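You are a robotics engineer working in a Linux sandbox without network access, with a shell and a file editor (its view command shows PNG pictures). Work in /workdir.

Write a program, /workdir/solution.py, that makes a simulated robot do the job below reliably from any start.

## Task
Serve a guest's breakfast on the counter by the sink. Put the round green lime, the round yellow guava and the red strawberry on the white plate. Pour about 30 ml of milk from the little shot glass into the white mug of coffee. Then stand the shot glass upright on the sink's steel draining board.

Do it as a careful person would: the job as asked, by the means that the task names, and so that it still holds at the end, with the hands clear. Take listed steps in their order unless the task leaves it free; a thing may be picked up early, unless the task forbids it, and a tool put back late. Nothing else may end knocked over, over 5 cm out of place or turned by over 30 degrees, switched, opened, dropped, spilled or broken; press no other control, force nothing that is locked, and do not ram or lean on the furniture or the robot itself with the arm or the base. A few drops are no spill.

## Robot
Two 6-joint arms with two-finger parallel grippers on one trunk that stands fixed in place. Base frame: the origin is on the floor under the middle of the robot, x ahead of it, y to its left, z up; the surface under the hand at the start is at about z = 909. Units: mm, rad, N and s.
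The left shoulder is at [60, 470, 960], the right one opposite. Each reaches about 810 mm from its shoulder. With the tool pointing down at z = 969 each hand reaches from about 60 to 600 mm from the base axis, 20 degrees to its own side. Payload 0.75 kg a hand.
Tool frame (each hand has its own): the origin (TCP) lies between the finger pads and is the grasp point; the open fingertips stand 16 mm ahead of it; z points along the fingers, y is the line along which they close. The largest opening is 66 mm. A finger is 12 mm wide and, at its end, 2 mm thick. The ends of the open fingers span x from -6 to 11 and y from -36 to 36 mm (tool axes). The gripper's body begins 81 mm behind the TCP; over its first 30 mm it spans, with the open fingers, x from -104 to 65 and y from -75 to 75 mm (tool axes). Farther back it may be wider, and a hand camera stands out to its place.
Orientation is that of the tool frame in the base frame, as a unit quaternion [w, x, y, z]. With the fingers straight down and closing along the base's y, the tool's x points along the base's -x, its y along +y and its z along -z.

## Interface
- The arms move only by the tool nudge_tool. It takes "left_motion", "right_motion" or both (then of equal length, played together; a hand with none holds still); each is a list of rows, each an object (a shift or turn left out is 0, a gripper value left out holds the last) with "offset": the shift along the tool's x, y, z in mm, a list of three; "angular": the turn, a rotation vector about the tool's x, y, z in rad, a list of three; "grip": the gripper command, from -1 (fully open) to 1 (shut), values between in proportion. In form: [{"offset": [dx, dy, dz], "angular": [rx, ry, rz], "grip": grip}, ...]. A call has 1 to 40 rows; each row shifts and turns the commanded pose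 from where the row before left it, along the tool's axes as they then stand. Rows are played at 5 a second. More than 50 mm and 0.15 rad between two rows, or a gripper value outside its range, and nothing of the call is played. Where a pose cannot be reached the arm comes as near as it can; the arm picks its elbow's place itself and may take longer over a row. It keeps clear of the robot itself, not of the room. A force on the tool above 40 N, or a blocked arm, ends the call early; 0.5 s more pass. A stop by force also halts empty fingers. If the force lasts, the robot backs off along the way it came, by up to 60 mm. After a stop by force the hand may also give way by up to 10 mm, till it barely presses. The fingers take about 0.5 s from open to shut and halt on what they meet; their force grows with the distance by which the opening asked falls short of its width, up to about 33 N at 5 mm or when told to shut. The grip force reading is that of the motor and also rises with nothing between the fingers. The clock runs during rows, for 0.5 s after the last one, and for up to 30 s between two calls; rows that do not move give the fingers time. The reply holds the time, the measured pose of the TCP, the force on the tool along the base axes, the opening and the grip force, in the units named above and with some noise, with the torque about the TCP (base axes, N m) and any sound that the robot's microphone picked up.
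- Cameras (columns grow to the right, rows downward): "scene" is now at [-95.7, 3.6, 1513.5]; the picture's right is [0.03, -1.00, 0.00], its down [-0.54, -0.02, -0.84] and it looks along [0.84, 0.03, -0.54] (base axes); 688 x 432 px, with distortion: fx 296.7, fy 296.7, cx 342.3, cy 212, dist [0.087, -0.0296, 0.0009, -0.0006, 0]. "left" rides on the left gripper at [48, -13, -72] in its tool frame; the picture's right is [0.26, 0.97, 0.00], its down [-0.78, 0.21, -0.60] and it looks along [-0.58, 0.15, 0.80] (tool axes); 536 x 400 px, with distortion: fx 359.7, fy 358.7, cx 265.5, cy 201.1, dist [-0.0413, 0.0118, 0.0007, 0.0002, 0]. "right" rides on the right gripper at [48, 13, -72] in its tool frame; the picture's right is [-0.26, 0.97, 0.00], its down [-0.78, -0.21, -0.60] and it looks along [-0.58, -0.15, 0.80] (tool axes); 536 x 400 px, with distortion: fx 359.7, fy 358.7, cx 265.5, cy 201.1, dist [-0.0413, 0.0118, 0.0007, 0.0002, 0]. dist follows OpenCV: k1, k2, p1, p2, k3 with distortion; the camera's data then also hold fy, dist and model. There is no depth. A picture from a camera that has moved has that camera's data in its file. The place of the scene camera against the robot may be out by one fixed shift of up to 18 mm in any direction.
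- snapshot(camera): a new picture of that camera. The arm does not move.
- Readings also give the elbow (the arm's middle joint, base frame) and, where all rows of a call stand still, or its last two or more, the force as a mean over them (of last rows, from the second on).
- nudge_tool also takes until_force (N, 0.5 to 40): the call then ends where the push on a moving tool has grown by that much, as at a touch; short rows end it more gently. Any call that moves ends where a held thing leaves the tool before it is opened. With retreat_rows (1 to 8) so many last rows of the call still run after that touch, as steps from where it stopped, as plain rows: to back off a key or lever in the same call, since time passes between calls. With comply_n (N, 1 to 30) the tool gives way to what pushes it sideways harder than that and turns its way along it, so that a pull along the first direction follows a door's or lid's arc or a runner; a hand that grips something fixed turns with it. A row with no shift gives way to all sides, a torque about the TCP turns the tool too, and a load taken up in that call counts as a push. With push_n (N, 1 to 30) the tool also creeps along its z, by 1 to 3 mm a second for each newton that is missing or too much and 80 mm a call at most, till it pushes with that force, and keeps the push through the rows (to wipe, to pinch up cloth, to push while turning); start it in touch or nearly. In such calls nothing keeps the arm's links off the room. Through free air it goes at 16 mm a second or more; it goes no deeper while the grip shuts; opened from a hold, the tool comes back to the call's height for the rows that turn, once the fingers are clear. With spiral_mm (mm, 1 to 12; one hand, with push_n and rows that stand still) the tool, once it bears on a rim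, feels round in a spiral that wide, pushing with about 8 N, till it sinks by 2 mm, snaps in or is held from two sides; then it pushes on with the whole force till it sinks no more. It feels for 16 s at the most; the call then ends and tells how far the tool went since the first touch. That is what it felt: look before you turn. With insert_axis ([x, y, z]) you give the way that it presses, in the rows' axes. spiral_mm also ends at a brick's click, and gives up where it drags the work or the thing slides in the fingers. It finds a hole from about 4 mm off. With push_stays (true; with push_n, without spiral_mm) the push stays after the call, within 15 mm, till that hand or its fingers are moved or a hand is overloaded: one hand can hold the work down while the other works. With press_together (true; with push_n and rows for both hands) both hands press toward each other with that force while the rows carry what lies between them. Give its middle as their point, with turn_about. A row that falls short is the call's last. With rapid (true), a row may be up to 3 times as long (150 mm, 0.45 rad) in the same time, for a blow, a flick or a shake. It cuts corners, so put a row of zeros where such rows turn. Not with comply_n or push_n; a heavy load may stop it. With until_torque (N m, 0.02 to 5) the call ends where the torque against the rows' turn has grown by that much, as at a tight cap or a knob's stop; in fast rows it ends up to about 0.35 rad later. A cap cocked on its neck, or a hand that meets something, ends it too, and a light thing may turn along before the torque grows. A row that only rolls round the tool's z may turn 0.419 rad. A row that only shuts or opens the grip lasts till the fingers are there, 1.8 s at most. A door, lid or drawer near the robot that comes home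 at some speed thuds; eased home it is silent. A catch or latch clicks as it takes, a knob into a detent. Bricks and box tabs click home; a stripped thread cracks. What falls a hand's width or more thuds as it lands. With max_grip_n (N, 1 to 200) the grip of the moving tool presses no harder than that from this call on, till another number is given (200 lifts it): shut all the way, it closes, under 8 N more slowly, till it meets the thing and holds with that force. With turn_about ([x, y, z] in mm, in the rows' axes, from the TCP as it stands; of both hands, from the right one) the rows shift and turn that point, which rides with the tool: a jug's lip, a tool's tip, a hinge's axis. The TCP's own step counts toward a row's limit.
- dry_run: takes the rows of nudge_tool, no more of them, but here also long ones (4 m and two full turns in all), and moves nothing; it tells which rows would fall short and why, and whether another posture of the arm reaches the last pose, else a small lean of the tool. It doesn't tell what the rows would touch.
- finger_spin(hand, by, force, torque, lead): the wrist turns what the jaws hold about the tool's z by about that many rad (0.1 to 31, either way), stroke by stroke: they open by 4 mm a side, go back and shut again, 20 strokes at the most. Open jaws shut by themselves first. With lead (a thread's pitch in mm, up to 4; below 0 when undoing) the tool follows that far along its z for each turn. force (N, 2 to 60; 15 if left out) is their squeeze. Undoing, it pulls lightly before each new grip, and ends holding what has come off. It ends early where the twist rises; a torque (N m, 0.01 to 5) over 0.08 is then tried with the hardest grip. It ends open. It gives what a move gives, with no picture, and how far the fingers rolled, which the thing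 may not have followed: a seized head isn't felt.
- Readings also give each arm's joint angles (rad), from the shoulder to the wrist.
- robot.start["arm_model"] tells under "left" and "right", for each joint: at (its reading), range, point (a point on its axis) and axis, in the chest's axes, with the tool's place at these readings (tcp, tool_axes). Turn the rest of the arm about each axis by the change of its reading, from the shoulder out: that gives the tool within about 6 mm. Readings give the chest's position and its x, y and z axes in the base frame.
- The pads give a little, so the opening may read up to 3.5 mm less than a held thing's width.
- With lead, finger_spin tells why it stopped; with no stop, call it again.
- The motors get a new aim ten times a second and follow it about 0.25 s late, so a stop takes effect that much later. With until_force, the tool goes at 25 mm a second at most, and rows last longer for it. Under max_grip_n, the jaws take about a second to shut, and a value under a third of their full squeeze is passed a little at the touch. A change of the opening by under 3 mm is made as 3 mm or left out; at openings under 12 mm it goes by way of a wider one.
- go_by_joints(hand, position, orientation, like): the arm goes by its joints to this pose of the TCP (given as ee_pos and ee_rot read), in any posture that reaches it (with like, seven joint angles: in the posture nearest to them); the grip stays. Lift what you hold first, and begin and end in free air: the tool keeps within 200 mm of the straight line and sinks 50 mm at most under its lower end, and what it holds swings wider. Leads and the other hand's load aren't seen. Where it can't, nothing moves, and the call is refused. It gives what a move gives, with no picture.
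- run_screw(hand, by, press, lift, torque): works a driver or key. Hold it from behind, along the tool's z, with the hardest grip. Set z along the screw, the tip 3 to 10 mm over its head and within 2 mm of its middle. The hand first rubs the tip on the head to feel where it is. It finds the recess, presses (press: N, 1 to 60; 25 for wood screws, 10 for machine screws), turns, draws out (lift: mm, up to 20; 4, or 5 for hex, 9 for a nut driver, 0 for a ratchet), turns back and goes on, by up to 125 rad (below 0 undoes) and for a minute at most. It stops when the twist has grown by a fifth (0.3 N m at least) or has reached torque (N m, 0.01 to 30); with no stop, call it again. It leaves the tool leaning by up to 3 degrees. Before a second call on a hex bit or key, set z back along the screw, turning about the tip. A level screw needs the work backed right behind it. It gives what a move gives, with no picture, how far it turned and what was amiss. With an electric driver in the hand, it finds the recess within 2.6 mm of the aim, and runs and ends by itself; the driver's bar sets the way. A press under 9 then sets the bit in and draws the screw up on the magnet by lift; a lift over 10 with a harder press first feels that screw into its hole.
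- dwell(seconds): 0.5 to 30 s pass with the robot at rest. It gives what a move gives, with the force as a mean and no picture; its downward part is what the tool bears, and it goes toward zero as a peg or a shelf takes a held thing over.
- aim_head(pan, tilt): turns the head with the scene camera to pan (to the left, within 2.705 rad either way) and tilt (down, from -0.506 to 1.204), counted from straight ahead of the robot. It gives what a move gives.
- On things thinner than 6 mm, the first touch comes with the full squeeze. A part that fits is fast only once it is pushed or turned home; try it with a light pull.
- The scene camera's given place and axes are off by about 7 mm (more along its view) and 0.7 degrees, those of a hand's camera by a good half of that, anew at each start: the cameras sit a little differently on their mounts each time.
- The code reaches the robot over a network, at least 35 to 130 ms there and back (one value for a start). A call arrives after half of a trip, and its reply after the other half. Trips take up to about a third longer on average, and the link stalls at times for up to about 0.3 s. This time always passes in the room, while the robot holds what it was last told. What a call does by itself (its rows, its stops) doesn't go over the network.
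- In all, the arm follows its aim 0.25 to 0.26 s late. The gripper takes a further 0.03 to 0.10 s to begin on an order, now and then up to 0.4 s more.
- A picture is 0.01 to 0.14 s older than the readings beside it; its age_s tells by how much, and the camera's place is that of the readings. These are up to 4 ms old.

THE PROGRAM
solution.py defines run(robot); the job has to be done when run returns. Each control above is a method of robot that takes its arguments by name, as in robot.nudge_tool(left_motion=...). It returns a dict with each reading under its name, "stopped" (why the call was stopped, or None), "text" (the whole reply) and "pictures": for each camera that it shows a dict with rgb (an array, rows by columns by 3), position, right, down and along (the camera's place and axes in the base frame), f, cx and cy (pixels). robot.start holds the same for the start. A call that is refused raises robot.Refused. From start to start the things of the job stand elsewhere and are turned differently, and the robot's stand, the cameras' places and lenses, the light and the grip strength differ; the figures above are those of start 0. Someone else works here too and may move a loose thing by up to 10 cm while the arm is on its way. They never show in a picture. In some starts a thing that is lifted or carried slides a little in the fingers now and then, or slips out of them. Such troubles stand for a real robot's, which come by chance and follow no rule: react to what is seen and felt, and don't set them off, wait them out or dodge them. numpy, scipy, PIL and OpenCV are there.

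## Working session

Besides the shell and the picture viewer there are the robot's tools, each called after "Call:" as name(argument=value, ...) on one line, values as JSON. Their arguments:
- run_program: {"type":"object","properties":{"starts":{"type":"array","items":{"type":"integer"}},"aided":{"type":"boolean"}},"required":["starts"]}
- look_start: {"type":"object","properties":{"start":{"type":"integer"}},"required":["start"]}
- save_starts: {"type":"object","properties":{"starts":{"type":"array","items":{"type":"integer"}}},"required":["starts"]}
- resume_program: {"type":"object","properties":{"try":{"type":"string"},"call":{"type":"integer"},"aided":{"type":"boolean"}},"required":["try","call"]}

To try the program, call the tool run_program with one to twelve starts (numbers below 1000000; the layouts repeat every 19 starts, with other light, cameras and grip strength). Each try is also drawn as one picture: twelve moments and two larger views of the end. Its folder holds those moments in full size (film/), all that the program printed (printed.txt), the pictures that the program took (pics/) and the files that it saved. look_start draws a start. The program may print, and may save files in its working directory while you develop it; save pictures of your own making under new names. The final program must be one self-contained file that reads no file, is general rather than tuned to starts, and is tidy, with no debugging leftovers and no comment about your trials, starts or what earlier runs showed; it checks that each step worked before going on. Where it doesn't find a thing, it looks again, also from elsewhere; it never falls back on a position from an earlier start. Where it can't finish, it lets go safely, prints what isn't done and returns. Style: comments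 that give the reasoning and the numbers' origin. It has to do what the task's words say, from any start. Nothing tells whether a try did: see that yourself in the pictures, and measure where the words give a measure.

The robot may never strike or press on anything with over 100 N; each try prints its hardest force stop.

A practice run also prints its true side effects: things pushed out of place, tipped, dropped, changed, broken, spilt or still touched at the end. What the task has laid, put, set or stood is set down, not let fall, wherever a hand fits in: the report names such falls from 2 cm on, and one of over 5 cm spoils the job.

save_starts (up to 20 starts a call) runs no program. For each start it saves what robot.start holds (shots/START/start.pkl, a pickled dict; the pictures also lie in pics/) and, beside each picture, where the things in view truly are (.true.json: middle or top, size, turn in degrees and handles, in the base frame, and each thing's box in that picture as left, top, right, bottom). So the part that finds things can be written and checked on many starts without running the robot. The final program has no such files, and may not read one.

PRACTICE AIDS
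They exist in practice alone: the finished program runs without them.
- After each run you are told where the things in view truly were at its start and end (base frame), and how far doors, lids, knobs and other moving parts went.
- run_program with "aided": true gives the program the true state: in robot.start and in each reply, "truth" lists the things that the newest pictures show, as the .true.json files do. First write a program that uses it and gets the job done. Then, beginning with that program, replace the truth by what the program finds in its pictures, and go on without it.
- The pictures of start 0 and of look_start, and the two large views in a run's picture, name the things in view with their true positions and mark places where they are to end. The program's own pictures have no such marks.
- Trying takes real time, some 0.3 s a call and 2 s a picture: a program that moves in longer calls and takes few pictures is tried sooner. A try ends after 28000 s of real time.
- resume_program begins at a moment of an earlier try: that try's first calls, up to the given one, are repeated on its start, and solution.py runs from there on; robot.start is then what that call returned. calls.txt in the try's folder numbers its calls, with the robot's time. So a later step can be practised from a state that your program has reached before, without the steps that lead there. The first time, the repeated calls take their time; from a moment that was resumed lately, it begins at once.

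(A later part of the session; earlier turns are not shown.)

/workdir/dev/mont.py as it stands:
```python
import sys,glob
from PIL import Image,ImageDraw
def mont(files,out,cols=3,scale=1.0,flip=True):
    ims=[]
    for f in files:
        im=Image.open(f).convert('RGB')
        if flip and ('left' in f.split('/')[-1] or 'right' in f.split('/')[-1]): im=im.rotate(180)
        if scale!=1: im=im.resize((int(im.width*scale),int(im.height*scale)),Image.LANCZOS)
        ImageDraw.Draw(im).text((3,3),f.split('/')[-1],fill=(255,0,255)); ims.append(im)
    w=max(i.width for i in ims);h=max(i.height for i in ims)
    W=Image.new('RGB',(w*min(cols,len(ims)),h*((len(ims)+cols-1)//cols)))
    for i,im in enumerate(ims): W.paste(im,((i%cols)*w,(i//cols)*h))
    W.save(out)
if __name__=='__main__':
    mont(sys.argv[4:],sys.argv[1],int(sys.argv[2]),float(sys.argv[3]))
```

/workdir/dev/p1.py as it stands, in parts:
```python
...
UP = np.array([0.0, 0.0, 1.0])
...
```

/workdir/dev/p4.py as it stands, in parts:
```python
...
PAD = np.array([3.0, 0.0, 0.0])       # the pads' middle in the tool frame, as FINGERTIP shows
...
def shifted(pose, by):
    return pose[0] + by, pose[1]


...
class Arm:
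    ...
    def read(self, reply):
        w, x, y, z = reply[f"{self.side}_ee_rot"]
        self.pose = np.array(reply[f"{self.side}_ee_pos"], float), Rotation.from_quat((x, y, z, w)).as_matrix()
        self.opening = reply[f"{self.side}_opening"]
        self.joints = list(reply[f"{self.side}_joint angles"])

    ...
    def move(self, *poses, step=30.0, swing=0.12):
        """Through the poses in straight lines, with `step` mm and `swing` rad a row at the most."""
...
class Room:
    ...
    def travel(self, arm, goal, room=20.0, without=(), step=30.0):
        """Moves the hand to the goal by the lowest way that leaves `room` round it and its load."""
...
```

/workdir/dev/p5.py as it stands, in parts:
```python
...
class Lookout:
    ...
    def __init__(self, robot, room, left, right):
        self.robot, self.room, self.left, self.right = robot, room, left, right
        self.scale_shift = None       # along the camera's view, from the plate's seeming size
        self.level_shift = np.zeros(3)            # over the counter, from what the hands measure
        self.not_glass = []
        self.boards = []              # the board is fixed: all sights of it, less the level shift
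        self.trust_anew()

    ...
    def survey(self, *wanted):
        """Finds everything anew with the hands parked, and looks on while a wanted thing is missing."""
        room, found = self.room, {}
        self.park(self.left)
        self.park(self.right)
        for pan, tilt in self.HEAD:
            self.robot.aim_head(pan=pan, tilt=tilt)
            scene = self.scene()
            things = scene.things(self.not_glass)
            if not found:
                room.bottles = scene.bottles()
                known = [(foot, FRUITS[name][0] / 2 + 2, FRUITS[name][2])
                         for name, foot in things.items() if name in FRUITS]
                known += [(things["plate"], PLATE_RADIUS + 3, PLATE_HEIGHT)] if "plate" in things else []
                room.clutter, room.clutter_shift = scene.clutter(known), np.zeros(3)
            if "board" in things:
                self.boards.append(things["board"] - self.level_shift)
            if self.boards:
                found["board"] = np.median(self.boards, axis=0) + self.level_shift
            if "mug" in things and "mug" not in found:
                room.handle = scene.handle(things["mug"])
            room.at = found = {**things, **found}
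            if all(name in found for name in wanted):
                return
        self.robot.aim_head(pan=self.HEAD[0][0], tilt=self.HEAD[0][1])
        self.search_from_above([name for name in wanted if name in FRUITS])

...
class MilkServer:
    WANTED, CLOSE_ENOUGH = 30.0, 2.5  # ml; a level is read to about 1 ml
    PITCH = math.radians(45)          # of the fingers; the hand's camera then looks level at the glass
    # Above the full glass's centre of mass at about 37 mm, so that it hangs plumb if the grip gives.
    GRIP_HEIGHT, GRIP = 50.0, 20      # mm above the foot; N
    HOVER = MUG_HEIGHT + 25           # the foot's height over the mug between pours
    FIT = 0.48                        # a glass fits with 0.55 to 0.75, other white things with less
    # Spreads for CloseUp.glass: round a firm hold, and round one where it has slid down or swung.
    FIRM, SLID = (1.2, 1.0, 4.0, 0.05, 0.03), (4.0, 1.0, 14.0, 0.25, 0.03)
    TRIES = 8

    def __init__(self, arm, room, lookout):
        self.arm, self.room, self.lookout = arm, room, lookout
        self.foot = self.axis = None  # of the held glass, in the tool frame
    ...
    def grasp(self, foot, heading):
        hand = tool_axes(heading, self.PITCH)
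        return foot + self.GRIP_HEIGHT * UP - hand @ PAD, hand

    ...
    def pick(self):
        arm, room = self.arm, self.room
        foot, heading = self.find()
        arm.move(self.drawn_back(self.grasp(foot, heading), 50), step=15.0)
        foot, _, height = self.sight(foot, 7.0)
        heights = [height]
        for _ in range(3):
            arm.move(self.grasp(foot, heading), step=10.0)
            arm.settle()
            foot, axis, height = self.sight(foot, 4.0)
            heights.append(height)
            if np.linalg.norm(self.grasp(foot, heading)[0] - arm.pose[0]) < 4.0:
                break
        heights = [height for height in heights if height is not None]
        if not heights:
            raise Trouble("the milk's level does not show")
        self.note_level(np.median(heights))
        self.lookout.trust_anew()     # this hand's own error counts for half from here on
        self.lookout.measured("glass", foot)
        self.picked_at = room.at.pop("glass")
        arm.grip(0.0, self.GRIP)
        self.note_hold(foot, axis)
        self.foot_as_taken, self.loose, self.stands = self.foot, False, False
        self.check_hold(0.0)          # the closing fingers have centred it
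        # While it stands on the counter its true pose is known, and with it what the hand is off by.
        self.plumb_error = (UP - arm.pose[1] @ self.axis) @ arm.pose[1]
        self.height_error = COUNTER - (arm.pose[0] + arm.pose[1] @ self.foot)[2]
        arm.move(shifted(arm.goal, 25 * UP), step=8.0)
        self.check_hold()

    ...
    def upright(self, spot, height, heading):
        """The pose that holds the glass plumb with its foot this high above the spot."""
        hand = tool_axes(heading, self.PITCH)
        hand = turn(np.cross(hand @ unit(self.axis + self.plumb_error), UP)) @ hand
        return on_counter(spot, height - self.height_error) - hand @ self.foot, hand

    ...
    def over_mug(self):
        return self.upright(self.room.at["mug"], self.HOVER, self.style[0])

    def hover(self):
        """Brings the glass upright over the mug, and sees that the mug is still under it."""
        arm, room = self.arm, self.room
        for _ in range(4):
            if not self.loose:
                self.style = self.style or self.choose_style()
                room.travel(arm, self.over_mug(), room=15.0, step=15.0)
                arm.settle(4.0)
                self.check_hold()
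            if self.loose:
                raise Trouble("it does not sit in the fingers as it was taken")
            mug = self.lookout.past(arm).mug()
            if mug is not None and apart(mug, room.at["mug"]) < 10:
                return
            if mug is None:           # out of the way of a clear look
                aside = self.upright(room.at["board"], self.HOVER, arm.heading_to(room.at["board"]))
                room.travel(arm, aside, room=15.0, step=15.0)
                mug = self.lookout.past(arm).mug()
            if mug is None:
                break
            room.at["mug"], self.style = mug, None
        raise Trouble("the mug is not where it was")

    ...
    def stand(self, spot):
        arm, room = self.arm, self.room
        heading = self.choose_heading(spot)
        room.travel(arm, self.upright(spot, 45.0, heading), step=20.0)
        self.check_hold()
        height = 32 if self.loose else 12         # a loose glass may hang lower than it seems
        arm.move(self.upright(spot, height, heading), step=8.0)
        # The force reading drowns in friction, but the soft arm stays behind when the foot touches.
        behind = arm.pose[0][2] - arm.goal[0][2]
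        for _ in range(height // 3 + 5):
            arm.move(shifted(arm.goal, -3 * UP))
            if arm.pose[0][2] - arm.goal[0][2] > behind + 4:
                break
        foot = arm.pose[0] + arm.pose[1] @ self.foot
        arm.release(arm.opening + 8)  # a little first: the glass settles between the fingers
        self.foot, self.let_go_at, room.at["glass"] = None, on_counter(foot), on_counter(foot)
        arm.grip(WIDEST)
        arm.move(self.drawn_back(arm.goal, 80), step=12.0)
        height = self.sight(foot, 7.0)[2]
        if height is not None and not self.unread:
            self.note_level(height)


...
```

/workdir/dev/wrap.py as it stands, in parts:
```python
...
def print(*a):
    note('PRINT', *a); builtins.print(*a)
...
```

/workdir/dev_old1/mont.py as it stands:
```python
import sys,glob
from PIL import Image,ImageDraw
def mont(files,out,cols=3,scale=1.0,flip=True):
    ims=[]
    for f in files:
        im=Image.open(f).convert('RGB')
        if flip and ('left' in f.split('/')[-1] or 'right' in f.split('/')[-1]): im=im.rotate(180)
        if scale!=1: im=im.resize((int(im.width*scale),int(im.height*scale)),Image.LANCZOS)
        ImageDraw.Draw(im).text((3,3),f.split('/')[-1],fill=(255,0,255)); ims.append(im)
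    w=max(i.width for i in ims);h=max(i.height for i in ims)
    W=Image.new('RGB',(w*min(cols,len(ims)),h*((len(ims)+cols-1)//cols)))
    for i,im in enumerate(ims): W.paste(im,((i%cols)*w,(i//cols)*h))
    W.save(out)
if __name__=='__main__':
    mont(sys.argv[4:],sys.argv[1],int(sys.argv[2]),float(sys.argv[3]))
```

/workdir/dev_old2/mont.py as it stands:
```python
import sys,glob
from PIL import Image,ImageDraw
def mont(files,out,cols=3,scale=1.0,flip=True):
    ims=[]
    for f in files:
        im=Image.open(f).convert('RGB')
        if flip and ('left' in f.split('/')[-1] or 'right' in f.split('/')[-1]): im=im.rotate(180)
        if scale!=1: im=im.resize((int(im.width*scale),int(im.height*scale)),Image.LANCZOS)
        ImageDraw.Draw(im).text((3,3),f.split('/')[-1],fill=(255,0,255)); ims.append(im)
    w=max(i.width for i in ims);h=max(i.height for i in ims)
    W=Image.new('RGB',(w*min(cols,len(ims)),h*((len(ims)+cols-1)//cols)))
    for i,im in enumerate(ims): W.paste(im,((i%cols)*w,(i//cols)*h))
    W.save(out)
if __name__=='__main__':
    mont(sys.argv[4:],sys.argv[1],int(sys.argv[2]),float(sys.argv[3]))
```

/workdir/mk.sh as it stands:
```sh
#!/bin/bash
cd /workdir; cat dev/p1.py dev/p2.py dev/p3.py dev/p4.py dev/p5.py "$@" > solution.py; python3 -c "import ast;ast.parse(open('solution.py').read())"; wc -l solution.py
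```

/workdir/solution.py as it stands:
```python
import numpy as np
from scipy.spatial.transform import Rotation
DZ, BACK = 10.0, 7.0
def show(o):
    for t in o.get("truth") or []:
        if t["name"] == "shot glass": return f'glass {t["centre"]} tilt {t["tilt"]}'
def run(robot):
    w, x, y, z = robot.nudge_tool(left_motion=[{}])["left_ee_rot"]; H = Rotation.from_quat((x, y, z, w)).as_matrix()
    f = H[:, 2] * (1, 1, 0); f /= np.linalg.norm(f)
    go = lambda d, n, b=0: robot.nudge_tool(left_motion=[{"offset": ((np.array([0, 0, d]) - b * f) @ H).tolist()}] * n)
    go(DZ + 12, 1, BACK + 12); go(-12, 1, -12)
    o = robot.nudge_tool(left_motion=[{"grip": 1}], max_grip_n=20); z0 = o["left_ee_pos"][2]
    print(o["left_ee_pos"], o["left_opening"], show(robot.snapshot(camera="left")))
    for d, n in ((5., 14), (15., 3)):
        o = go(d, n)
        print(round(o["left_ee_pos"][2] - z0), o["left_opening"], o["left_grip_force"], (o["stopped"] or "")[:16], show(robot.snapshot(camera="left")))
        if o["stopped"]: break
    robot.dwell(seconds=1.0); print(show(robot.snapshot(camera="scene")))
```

Call:
resume_program(try="008_start5", call=73, aided=true)

```text
start 5: the program ran to its end; ended at 96 s after 11 calls; force stops 0; side effects: shot is still touched; picture: runs/016_start5/film.png
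truly, at the start (base frame, mm): strawberry middle [302.0, -498.0, 937.0], turned -27.0 degrees; side plate top [340.0, -200.0, 931.0], turned -90.0 degrees; guava middle [365.0, -381.0, 946.0], turned -19.0 degrees; lime middle [387.0, -448.0, 944.0], turned 89.0 degrees; shot glass middle [361.0, 84.0, 963.0], turned -113.0 degrees; coffee mug middle [379.0, -18.0, 967.0], turned -22.0 degrees; draining board top [410.0, 235.0, 923.0], turned -90.0 degrees; small plate dial middle [472.0, -255.0, 974.0], turned to 0.0 degrees (shut 0.0, open 240.0); large plate dial middle [472.0, -465.0, 974.0], turned to 0.0 degrees (shut 0.0, open 240.0); side plate middle [340.0, -200.0, 935.0], turned -90.0 degrees; lid middle [505.0, 147.0, 1158.0], turned -115.0 degrees; tap spout middle [687.0, 496.0, 1097.0], turned to 0.0 degrees (shut -60.0, open 45.0); hot plate middle [590.0, -350.0, 957.0], turned -90.0 degrees; water bottle middle [505.0, 147.0, 1043.0], turned -115.0 degrees; sponge middle [350.0, -690.0, 939.0]; hot plate plug middle [480.0, -646.0, 940.0], turned 104.0 degrees
truly, at the end (base frame, mm): strawberry middle [326.0, -212.0, 945.0], turned 39.0 degrees; side plate top [340.0, -200.0, 931.0], turned -90.0 degrees; guava middle [364.0, -221.0, 954.0], turned 45.0 degrees; lime middle [349.0, -162.0, 952.0], turned 86.0 degrees; shot glass middle [366.0, 87.0, 1061.0], turned -113.0 degrees; coffee mug middle [379.0, -18.0, 967.0], turned -22.0 degrees; draining board top [410.0, 235.0, 923.0], turned -90.0 degrees; water bottle middle [512.0, 72.0, 1043.0], turned -85.0 degrees; water bottle middle [505.0, 147.0, 1043.0], turned -115.0 degrees; lid middle [512.0, 72.0, 1158.0], turned -85.0 degrees; lid middle [505.0, 147.0, 1158.0], turned -115.0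 degrees; large plate dial middle [472.0, -465.0, 974.0], turned to 0.0 degrees (shut 0.0, open 240.0); coffee jug middle [657.0, 49.0, 1013.0], turned -128.0 degrees; sponge middle [350.0, -690.0, 939.0]; side plate middle [340.0, -200.0, 935.0], turned -90.0 degrees; hot plate plug middle [480.0, -646.0, 940.0], turned 104.0 degrees
truly, parts that move: small plate dial turns from 0 (shut) to 240 (open) degrees: 0 at the start, 0 to 0 on the way, 0 at the end; large plate dial turns from 0 (shut) to 240 (open) degrees: 0 at the start, 0 to 0 on the way, 0 at the end; tap spout turns from -60 (shut) to 45 (open) degrees: 0 at the start, 0 to 0 on the way, 0 at the end
[367.4, 96.4, 970.9] 34.2 glass [362.0, 85.0, 963.0] tilt 0
50 33.9 19.2  glass [365.0, 87.0, 1014.0] tilt 2
96 33.9 20.1  glass [366.0, 87.0, 1060.0] tilt 2
glass [366.0, 87.0, 1061.0] tilt 2
```

Call:
resume_program(try="008_start5", call=73, aided=true)

```text
start 5: the program ran to its end; ended at 96 s after 11 calls; force stops 0; side effects: shot is still touched; picture: runs/017_start5/film.png
truly, at the start (base frame, mm): strawberry middle [302.0, -498.0, 937.0], turned -27.0 degrees; side plate top [340.0, -200.0, 931.0], turned -90.0 degrees; guava middle [365.0, -381.0, 946.0], turned -19.0 degrees; lime middle [387.0, -448.0, 944.0], turned 89.0 degrees; shot glass middle [361.0, 84.0, 963.0], turned -113.0 degrees; coffee mug middle [379.0, -18.0, 967.0], turned -22.0 degrees; draining board top [410.0, 235.0, 923.0], turned -90.0 degrees; small plate dial middle [472.0, -255.0, 974.0], turned to 0.0 degrees (shut 0.0, open 240.0); large plate dial middle [472.0, -465.0, 974.0], turned to 0.0 degrees (shut 0.0, open 240.0); side plate middle [340.0, -200.0, 935.0], turned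 -90.0 degrees; lid middle [505.0, 147.0, 1158.0], turned -115.0 degrees; tap spout middle [687.0, 496.0, 1097.0], turned to 0.0 degrees (shut -60.0, open 45.0); hot plate middle [590.0, -350.0, 957.0], turned -90.0 degrees; water bottle middle [505.0, 147.0, 1043.0], turned -115.0 degrees; sponge middle [350.0, -690.0, 939.0]; hot plate plug middle [480.0, -646.0, 940.0], turned 104.0 degrees
truly, at the end (base frame, mm): strawberry middle [326.0, -212.0, 945.0], turned 39.0 degrees; side plate top [340.0, -200.0, 931.0], turned -90.0 degrees; guava middle [364.0, -221.0, 954.0], turned 45.0 degrees; lime middle [349.0, -162.0, 952.0], turned 86.0 degrees; shot glass middle [367.0, 86.0, 1061.0], turned -117.0 degrees; coffee mug middle [379.0, -18.0, 967.0], turned -22.0 degrees; draining board top [410.0, 235.0, 923.0], turned -90.0 degrees; water bottle middle [512.0, 72.0, 1043.0], turned -85.0 degrees; water bottle middle [505.0, 147.0, 1043.0], turned -115.0 degrees; lid middle [512.0, 72.0, 1158.0], turned -85.0 degrees; lid middle [505.0, 147.0, 1158.0], turned -115.0 degrees; large plate dial middle [472.0, -465.0, 974.0], turned to 0.0 degrees (shut 0.0, open 240.0); coffee jug middle [657.0, 49.0, 1013.0], turned -128.0 degrees; sponge middle [350.0, -690.0, 939.0]; side plate middle [340.0, -200.0, 935.0], turned -90.0 degrees; hot plate plug middle [480.0, -646.0, 940.0], turned 104.0 degrees
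truly, parts that move: small plate dial turns from 0 (shut) to 240 (open) degrees: 0 at the start, 0 to 0 on the way, 0 at the end; large plate dial turns from 0 (shut) to 240 (open) degrees: 0 at the start, 0 to 0 on the way, 0 at the end; tap spout turns from -60 (shut) to 45 (open) degrees: 0 at the start, 0 to 0 on the way, 0 at the end
[367.4, 96.4, 970.9] 34.2 glass [362.0, 85.0, 963.0] tilt 0
50 33.6 17.8  glass [366.0, 86.0, 1014.0] tilt 1
96 33.6 18.8  glass [367.0, 86.0, 1060.0] tilt 1
glass [367.0, 86.0, 1061.0] tilt 1
```

Call:
resume_program(try="008_start5", call=73, aided=true)

```text
start 5: the program ran to its end; ended at 96 s after 11 calls; force stops 0; side effects: shot is still touched; picture: runs/018_start5/film.png
truly, at the start (base frame, mm): strawberry middle [302.0, -498.0, 937.0], turned -27.0 degrees; side plate top [340.0, -200.0, 931.0], turned -90.0 degrees; guava middle [365.0, -381.0, 946.0], turned -19.0 degrees; lime middle [387.0, -448.0, 944.0], turned 89.0 degrees; shot glass middle [361.0, 84.0, 963.0], turned -113.0 degrees; coffee mug middle [379.0, -18.0, 967.0], turned -22.0 degrees; draining board top [410.0, 235.0, 923.0], turned -90.0 degrees; small plate dial middle [472.0, -255.0, 974.0], turned to 0.0 degrees (shut 0.0, open 240.0); large plate dial middle [472.0, -465.0, 974.0], turned to 0.0 degrees (shut 0.0, open 240.0); side plate middle [340.0, -200.0, 935.0], turned -90.0 degrees; lid middle [505.0, 147.0, 1158.0], turned -115.0 degrees; tap spout middle [687.0, 496.0, 1097.0], turned to 0.0 degrees (shut -60.0, open 45.0); hot plate middle [590.0, -350.0, 957.0], turned -90.0 degrees; water bottle middle [505.0, 147.0, 1043.0], turned -115.0 degrees; sponge middle [350.0, -690.0, 939.0]; hot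 plate plug middle [480.0, -646.0, 940.0], turned 104.0 degrees
truly, at the end (base frame, mm): strawberry middle [326.0, -212.0, 945.0], turned 39.0 degrees; side plate top [340.0, -200.0, 931.0], turned -90.0 degrees; guava middle [364.0, -221.0, 954.0], turned 45.0 degrees; lime middle [349.0, -162.0, 952.0], turned 86.0 degrees; shot glass middle [366.0, 87.0, 1061.0], turned -113.0 degrees; coffee mug middle [379.0, -18.0, 967.0], turned -22.0 degrees; draining board top [410.0, 235.0, 923.0], turned -90.0 degrees; water bottle middle [512.0, 72.0, 1043.0], turned -85.0 degrees; water bottle middle [505.0, 147.0, 1043.0], turned -115.0 degrees; lid middle [512.0, 72.0, 1158.0], turned -85.0 degrees; lid middle [505.0, 147.0, 1158.0], turned -115.0 degrees; large plate dial middle [472.0, -465.0, 974.0], turned to 0.0 degrees (shut 0.0, open 240.0); coffee jug middle [657.0, 49.0, 1013.0], turned -128.0 degrees; sponge middle [350.0, -690.0, 939.0]; side plate middle [340.0, -200.0, 935.0], turned -90.0 degrees; hot plate plug middle [480.0, -646.0, 940.0], turned 104.0 degrees
truly, parts that move: small plate dial turns from 0 (shut) to 240 (open) degrees: 0 at the start, 0 to 0 on the way, 0 at the end; large plate dial turns from 0 (shut) to 240 (open) degrees: 0 at the start, 0 to 0 on the way, 0 at the end; tap spout turns from -60 (shut) to 45 (open) degrees: 0 at the start, 0 to 0 on the way, 0 at the end
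[368.2, 96.3, 971.1] 34.2 glass [363.0, 85.0, 963.0] tilt 0
50 34.2 19.1  glass [365.0, 87.0, 1013.0] tilt 2
96 34.2 20.1  glass [366.0, 87.0, 1060.0] tilt 2
glass [366.0, 87.0, 1061.0] tilt 2
```

Call:
resume_program(try="008_start5", call=73, aided=true)

```text
start 5: the program ran to its end; ended at 96 s after 11 calls; force stops 0; side effects: shot is still touched; picture: runs/019_start5/film.png
truly, at the start (base frame, mm): strawberry middle [302.0, -498.0, 937.0], turned -27.0 degrees; side plate top [340.0, -200.0, 931.0], turned -90.0 degrees; guava middle [365.0, -381.0, 946.0], turned -19.0 degrees; lime middle [387.0, -448.0, 944.0], turned 89.0 degrees; shot glass middle [361.0, 84.0, 963.0], turned -113.0 degrees; coffee mug middle [379.0, -18.0, 967.0], turned -22.0 degrees; draining board top [410.0, 235.0, 923.0], turned -90.0 degrees; small plate dial middle [472.0, -255.0, 974.0], turned to 0.0 degrees (shut 0.0, open 240.0); large plate dial middle [472.0, -465.0, 974.0], turned to 0.0 degrees (shut 0.0, open 240.0); side plate middle [340.0, -200.0, 935.0], turned -90.0 degrees; lid middle [505.0, 147.0, 1158.0], turned -115.0 degrees; tap spout middle [687.0, 496.0, 1097.0], turned to 0.0 degrees (shut -60.0, open 45.0); hot plate middle [590.0, -350.0, 957.0], turned -90.0 degrees; water bottle middle [505.0, 147.0, 1043.0], turned -115.0 degrees; sponge middle [350.0, -690.0, 939.0]; hot plate plug middle [480.0, -646.0, 940.0], turned 104.0 degrees
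truly, at the end (base frame, mm): strawberry middle [326.0, -212.0, 945.0], turned 39.0 degrees; side plate top [340.0, -200.0, 931.0], turned -90.0 degrees; guava middle [364.0, -221.0, 954.0], turned 45.0 degrees; lime middle [349.0, -162.0, 952.0], turned 86.0 degrees; shot glass middle [367.0, 87.0, 1060.0], turned -115.0 degrees; coffee mug middle [379.0, -18.0, 967.0], turned -22.0 degrees; draining board top [410.0, 235.0, 923.0], turned -90.0 degrees; water bottle middle [512.0, 72.0, 1043.0], turned -85.0 degrees; water bottle middle [505.0, 147.0, 1043.0], turned -115.0 degrees; lid middle [512.0, 72.0, 1158.0], turned -85.0 degrees; lid middle [505.0, 147.0, 1158.0], turned -115.0 degrees; large plate dial middle [472.0, -465.0, 974.0], turned to 0.0 degrees (shut 0.0, open 240.0); coffee jug middle [657.0, 49.0, 1013.0], turned -128.0 degrees; sponge middle [350.0, -690.0, 939.0]; side plate middle [340.0, -200.0, 935.0], turned -90.0 degrees; hot plate plug middle [480.0, -646.0, 940.0], turned 104.0 degrees
truly, parts that move: small plate dial turns from 0 (shut) to 240 (open) degrees: 0 at the start, 0 to 0 on the way, 0 at the end; large plate dial turns from 0 (shut) to 240 (open) degrees: 0 at the start, 0 to 0 on the way, 0 at the end; tap spout turns from -60 (shut) to 45 (open) degrees: 0 at the start, 0 to 0 on the way, 0 at the end
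[367.4, 96.4, 970.9] 34.2 glass [362.0, 85.0, 963.0] tilt 0
50 33.9 18.3  glass [366.0, 86.0, 1013.0] tilt 1
96 33.9 19.3  glass [367.0, 86.0, 1059.0] tilt 1
glass [367.0, 87.0, 1060.0] tilt 1
```

```bash
cd /workdir; cat > dev/e7.py <<'EOF'
import numpy as np
from scipy.spatial.transform import Rotation
def glass(o):
    for t in o.get("truth") or []:
        if t["name"] == "shot glass": return t
def run(robot):
    o = robot.nudge_tool(left_motion=[{}]); w, x, y, z = o["left_ee_rot"]; H = Rotation.from_quat((x, y, z, w)).as_matrix()
    f = H[:, 2] * (1, 1, 0); f /= np.linalg.norm(f); U = np.array([0, 0, 1.])
    go = lambda v, n=1: robot.nudge_tool(left_motion=[{"offset": (v / n @ H).tolist()}] * n)
    see = lambda: glass(robot.snapshot(camera="left"))
    rel = np.array(o["left_ee_pos"]) - see()["centre"] + 10 * U; pos = np.array(o["left_ee_pos"])
    for back in (7, 10, 4, 0):
        goal = see()["centre"] + rel - back * f
        for _ in range(3):
            pos = np.array(go(goal - pos + 8 * U - 8 * f)["left_ee_pos"]); pos = np.array(go(-8 * U + 8 * f)["left_ee_pos"])
            if np.linalg.norm(pos - goal) < 1.5: break
        o = robot.nudge_tool(left_motion=[{"grip": 1}], max_grip_n=20); g0 = see(); op = o["left_opening"]
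        real = -(np.array(o["left_ee_pos"]) - g0["centre"] - rel) @ f
        go(24 * U, 5); g1 = see()
        o = robot.nudge_tool(left_motion=[{"grip": 1}] * 8, max_grip_n=1); g2 = see()
        o2 = robot.nudge_tool(left_motion=[{"grip": 1 - 2 * (op + 3) / 66}] * 4, max_grip_n=200); g3 = see()
        print(back, round(real, 1), op, "|", *[f'{(np.array(g["centre"]) - g0["centre"]) @ f:.0f},{g["centre"][2] - 963:.0f} t{g["tilt"]}' for g in (g1, g2, g3)], o["left_opening"], o2["left_opening"])
        if g3["tilt"] > 30: break
        robot.nudge_tool(left_motion=[{"grip": -1}]); pos = np.array(go(-24 * U, 3)["left_ee_pos"])
EOF
cp dev/e7.py solution.py
```

```text
(no output)
```

Call:
resume_program(try="008_start5", call=73, aided=true)

```text
start 5: the program ran to its end; ended at 98 s after 15 calls; force stops 0; side effects: shot tipped; spilled 40 ml or g; something was spilt; picture: runs/020_start5/film.png
truly, at the start (base frame, mm): strawberry middle [302.0, -498.0, 937.0], turned -27.0 degrees; side plate top [340.0, -200.0, 931.0], turned -90.0 degrees; guava middle [365.0, -381.0, 946.0], turned -19.0 degrees; lime middle [387.0, -448.0, 944.0], turned 89.0 degrees; shot glass middle [361.0, 84.0, 963.0], turned -113.0 degrees; coffee mug middle [379.0, -18.0, 967.0], turned -22.0 degrees; draining board top [410.0, 235.0, 923.0], turned -90.0 degrees; small plate dial middle [472.0, -255.0, 974.0], turned to 0.0 degrees (shut 0.0, open 240.0); large plate dial middle [472.0, -465.0, 974.0], turned to 0.0 degrees (shut 0.0, open 240.0); side plate middle [340.0, -200.0, 935.0], turned -90.0 degrees; lid middle [505.0, 147.0, 1158.0], turned -115.0 degrees; tap spout middle [687.0, 496.0, 1097.0], turned to 0.0 degrees (shut -60.0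, open 45.0); hot plate middle [590.0, -350.0, 957.0], turned -90.0 degrees; water bottle middle [505.0, 147.0, 1043.0], turned -115.0 degrees; sponge middle [350.0, -690.0, 939.0]; hot plate plug middle [480.0, -646.0, 940.0], turned 104.0 degrees
truly, at the end (base frame, mm): strawberry middle [326.0, -212.0, 945.0], turned 39.0 degrees; side plate top [340.0, -200.0, 931.0], turned -90.0 degrees; guava middle [364.0, -221.0, 954.0], turned 45.0 degrees; lime middle [349.0, -162.0, 952.0], turned 86.0 degrees; shot glass middle [327.0, 112.0, 940.0], turned -145.0 degrees; coffee mug middle [379.0, -18.0, 967.0], turned -22.0 degrees; draining board top [410.0, 235.0, 923.0], turned -90.0 degrees; water bottle middle [512.0, 72.0, 1043.0], turned -85.0 degrees; water bottle middle [505.0, 147.0, 1043.0], turned -115.0 degrees; lid middle [512.0, 72.0, 1158.0], turned -85.0 degrees; lid middle [505.0, 147.0, 1158.0], turned -115.0 degrees; large plate dial middle [472.0, -465.0, 974.0], turned to 0.0 degrees (shut 0.0, open 240.0); side plate middle [340.0, -200.0, 935.0], turned -90.0 degrees; coffee jug middle [657.0, 49.0, 1013.0], turned -128.0 degrees; sponge middle [350.0, -690.0, 939.0]; hot plate plug middle [480.0, -646.0, 940.0], turned 104.0 degrees
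truly, parts that move: small plate dial turns from 0 (shut) to 240 (open) degrees: 0 at the start, 0 to 0 on the way, 0 at the end; large plate dial turns from 0 (shut) to 240 (open) degrees: 0 at the start, 0 to 0 on the way, 0 at the end; tap spout turns from -60 (shut) to 45 (open) degrees: 0 at the start, 0 to 0 on the way, 0 at the end
7 5.0 33.6 | -1,5 t2 -1,8 t2 -43,-23 t88 34.2 36.1
```

```bash
cd /workdir; cat runs/020_start5/calls.txt | tail -16; ls runs/020_start5/pics runs/020_start5/film; python3 dev/mont.py pics/a.png 4 0.8 runs/020_start5/pics/*left.png runs/015_start5/pics/07[5-9]*left.png runs/015_start5/pics/08[0-9]*left.png; ls runs/015_start5/pics | head -20
```

```text
73 85.7 s snapshot
74 86.5 s nudge_tool
75 86.5 s snapshot
76 86.6 s snapshot
77 87.4 s nudge_tool
78 88.1 s nudge_tool
79 88.9 s nudge_tool
80 89.7 s nudge_tool
81 91.6 s nudge_tool
82 91.7 s snapshot
83 93.2 s nudge_tool
84 93.3 s snapshot
85 95.5 s nudge_tool
86 95.6 s snapshot
87 97.8 s nudge_tool
88 97.8 s snapshot
runs/020_start5/film:
00_86s.png
01_86s.png
02_92s.png
03_92s.png
04_92s.png
05_92s.png
06_98s.png
07_98s.png
08_98s.png
09_98s.png
10_98s.png
11_98s.png

runs/020_start5/pics:
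089_left.json
089_left.png
091_left.json
091_left.png
092_left.json
092_left.png
099_left.json
099_left.png
101_left.json
101_left.png
103_left.json
103_left.png
106_left.json
106_left.png
075_scene.json
075_scene.png
077_left.json
077_left.png
078_right.json
078_right.png
082_scene.json
082_scene.png
084_left.json
084_left.png
087_left.json
087_left.png
090_left.json
090_left.png
092_left.json
092_left.png
095_left.json
095_left.png
103_left.json
103_left.png
```

View /workdir/pics/a.png

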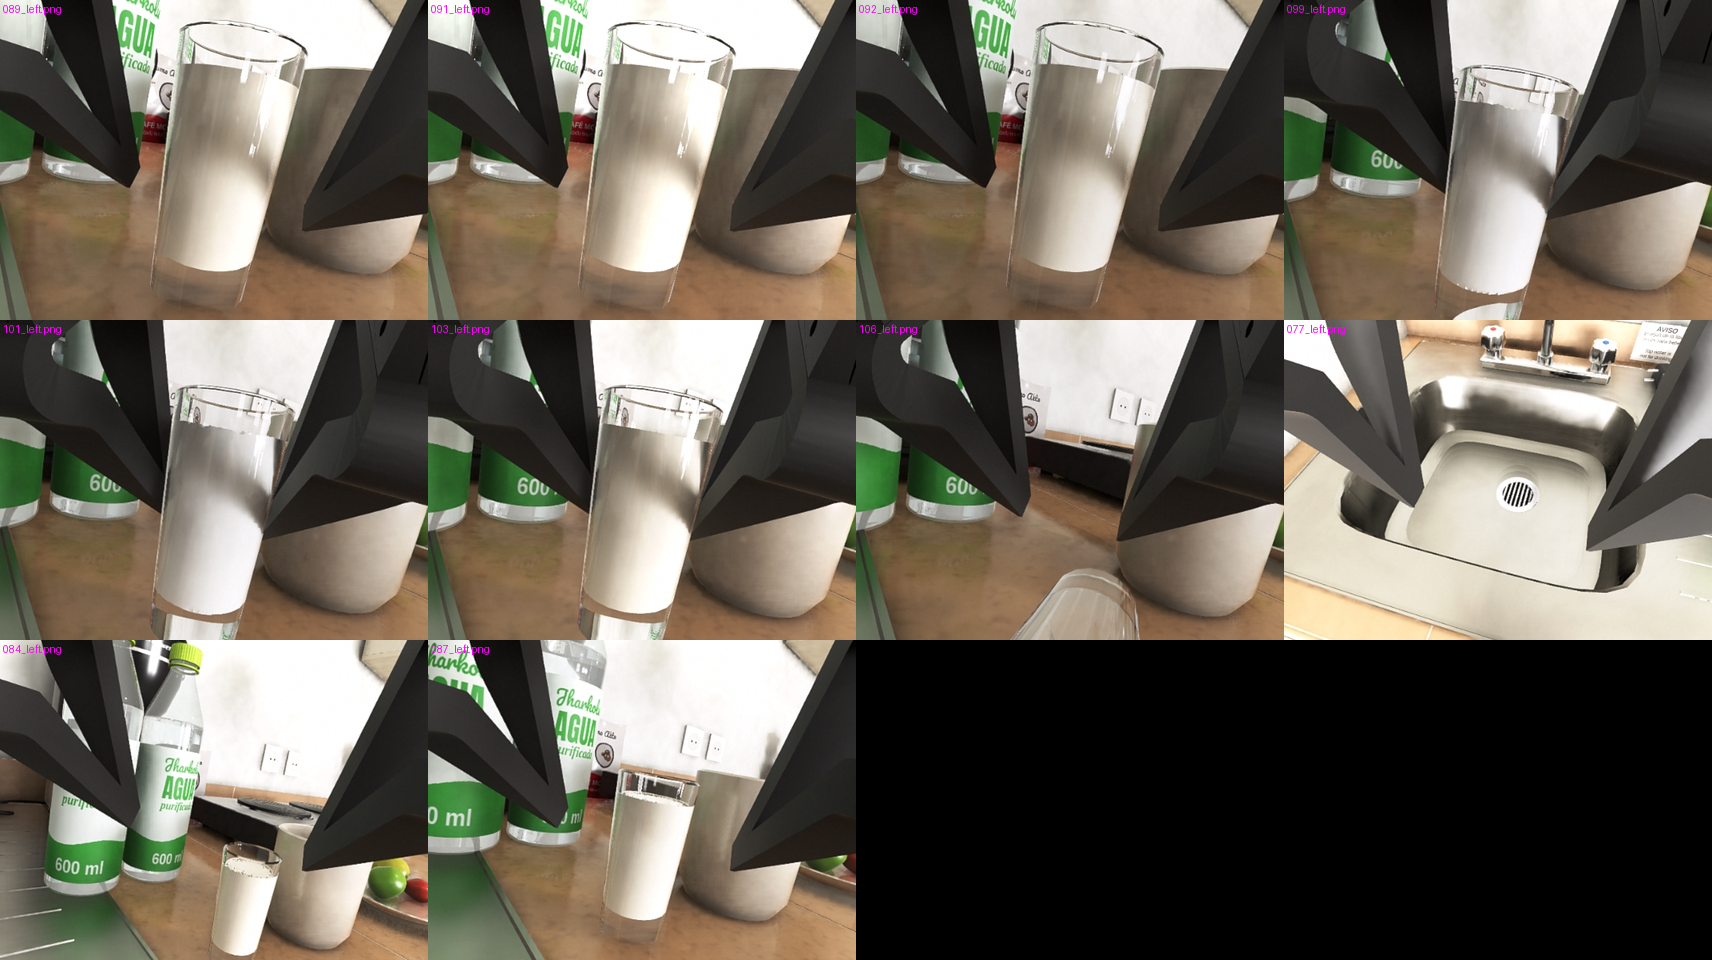

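```bash
cd /workdir; python3 - <<'EOF'
s=open('dev/p5.py').read()
def rep(a,b):
    global s
    assert s.count(a)==1,(s.count(a),a)
    s=s.replace(a,b)
rep('''    # Above the full glass's centre of mass at about 37 mm, so that it hangs plumb if the grip gives.
    GRIP_HEIGHT, GRIP = 50.0, 20      # mm above the foot; N
''','''    # The glass lies flat on the pads half way between the TCP and the fingertips. They take it above
    # its centre of mass, at about 37 mm when full, and so low that the camera sees all the milk.
    ON_PADS, GRIP_HEIGHT, GRIP = PAD + (0, 0, 8), 45.0, 20        # tool frame; mm above the foot; N
    GENTLY = 8.0                      # mm a row, or 40 mm/s, for carrying: the milk is 10 mm from the rim
''')
rep("return foot + self.GRIP_HEIGHT * UP - hand @ PAD, hand","return foot + self.GRIP_HEIGHT * UP - hand @ self.ON_PADS, hand")
rep("arm.move(shifted(arm.goal, 25 * UP), step=8.0)","arm.move(shifted(arm.goal, 25 * UP), step=self.GENTLY)")
rep("room.travel(arm, self.over_mug(), room=15.0, step=15.0)","room.travel(arm, self.over_mug(), room=15.0, step=self.GENTLY)")
rep("room.travel(arm, aside, room=15.0, step=15.0)","room.travel(arm, aside, room=15.0, step=self.GENTLY)")
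rep("self.upright(spot, 45.0, heading), step=20.0)","self.upright(spot, 45.0, heading), step=2 * self.GENTLY)")
rep("arm.move(self.upright(spot, height, heading), step=8.0)","arm.move(self.upright(spot, height, heading), step=self.GENTLY)")
rep("np.median(self.boards, axis=0)","np.median(self.boards[:5], axis=0)")
rep("the board is fixed: all sights of it, less the level shift","sights of the board, less the level shift: it is fixed")
open('dev/p5.py','w').write(s)
EOF
python3 dev/tplan.py 6 13 15 17 2>&1 | cut -c1-220; ./mk.sh dev/wrap.py
cat > dev/brief.sh <<'EOF'
#!/bin/bash
# brief notes of a run
for d in runs/$(printf %03d $1)_start${2:-*}; do echo "== $d"; grep -v "see \|scene plate\|scene mug\|survey\|grip right\|sag" $d/notes.txt | sed -e 's/glass err .* tool/gl/' -e 's/read-true [^ ]* //' -e 's/ tcp .* off/ off/' | cut -c1-${W:-110}; done
EOF
chmod +x dev/brief.sh
```

```text
6 | glass sw0 gap63 st0.00 pour sw0 1 gap45 handmug19 st0.00 board sw0 gap83 st0.00 -5.0 handmug by tilt [55. 55. 53. 50. 46. 39. 27. 21. 20.]
13 | glass sw-20 gap26 st0.00 pour sw0 1 gap65 handmug23 st0.00 board sw0 gap75 st0.00 5.0 handmug by tilt [55. 55. 53. 50. 47. 40. 29. 23. 25.]
15 | glass sw20 gap20 st0.00 pour sw0 -1 gap57 handmug23 st0.00 board sw0 gap71 st0.00 5.0 handmug by tilt [55. 55. 53. 50. 47. 40. 29. 23. 25.]
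17 | glass sw29 gap28 st0.00 pour sw0 1 gap45 handmug23 st0.00 board sw-10 gap25 st0.00 5.0 handmug by tilt [55. 55. 53. 50. 47. 40. 29. 23. 25.]
[(10, np.float64(48.1)), (15, np.float64(46.8)), (20, np.float64(45.4)), (25, np.float64(43.9)), (30, np.float64(42.4)), (35, np.float64(40.7)), (40, np.float64(38.8)), (45, np.float64(36.6)), (50, np.float64(34.1)), (55
1609 solution.py
```

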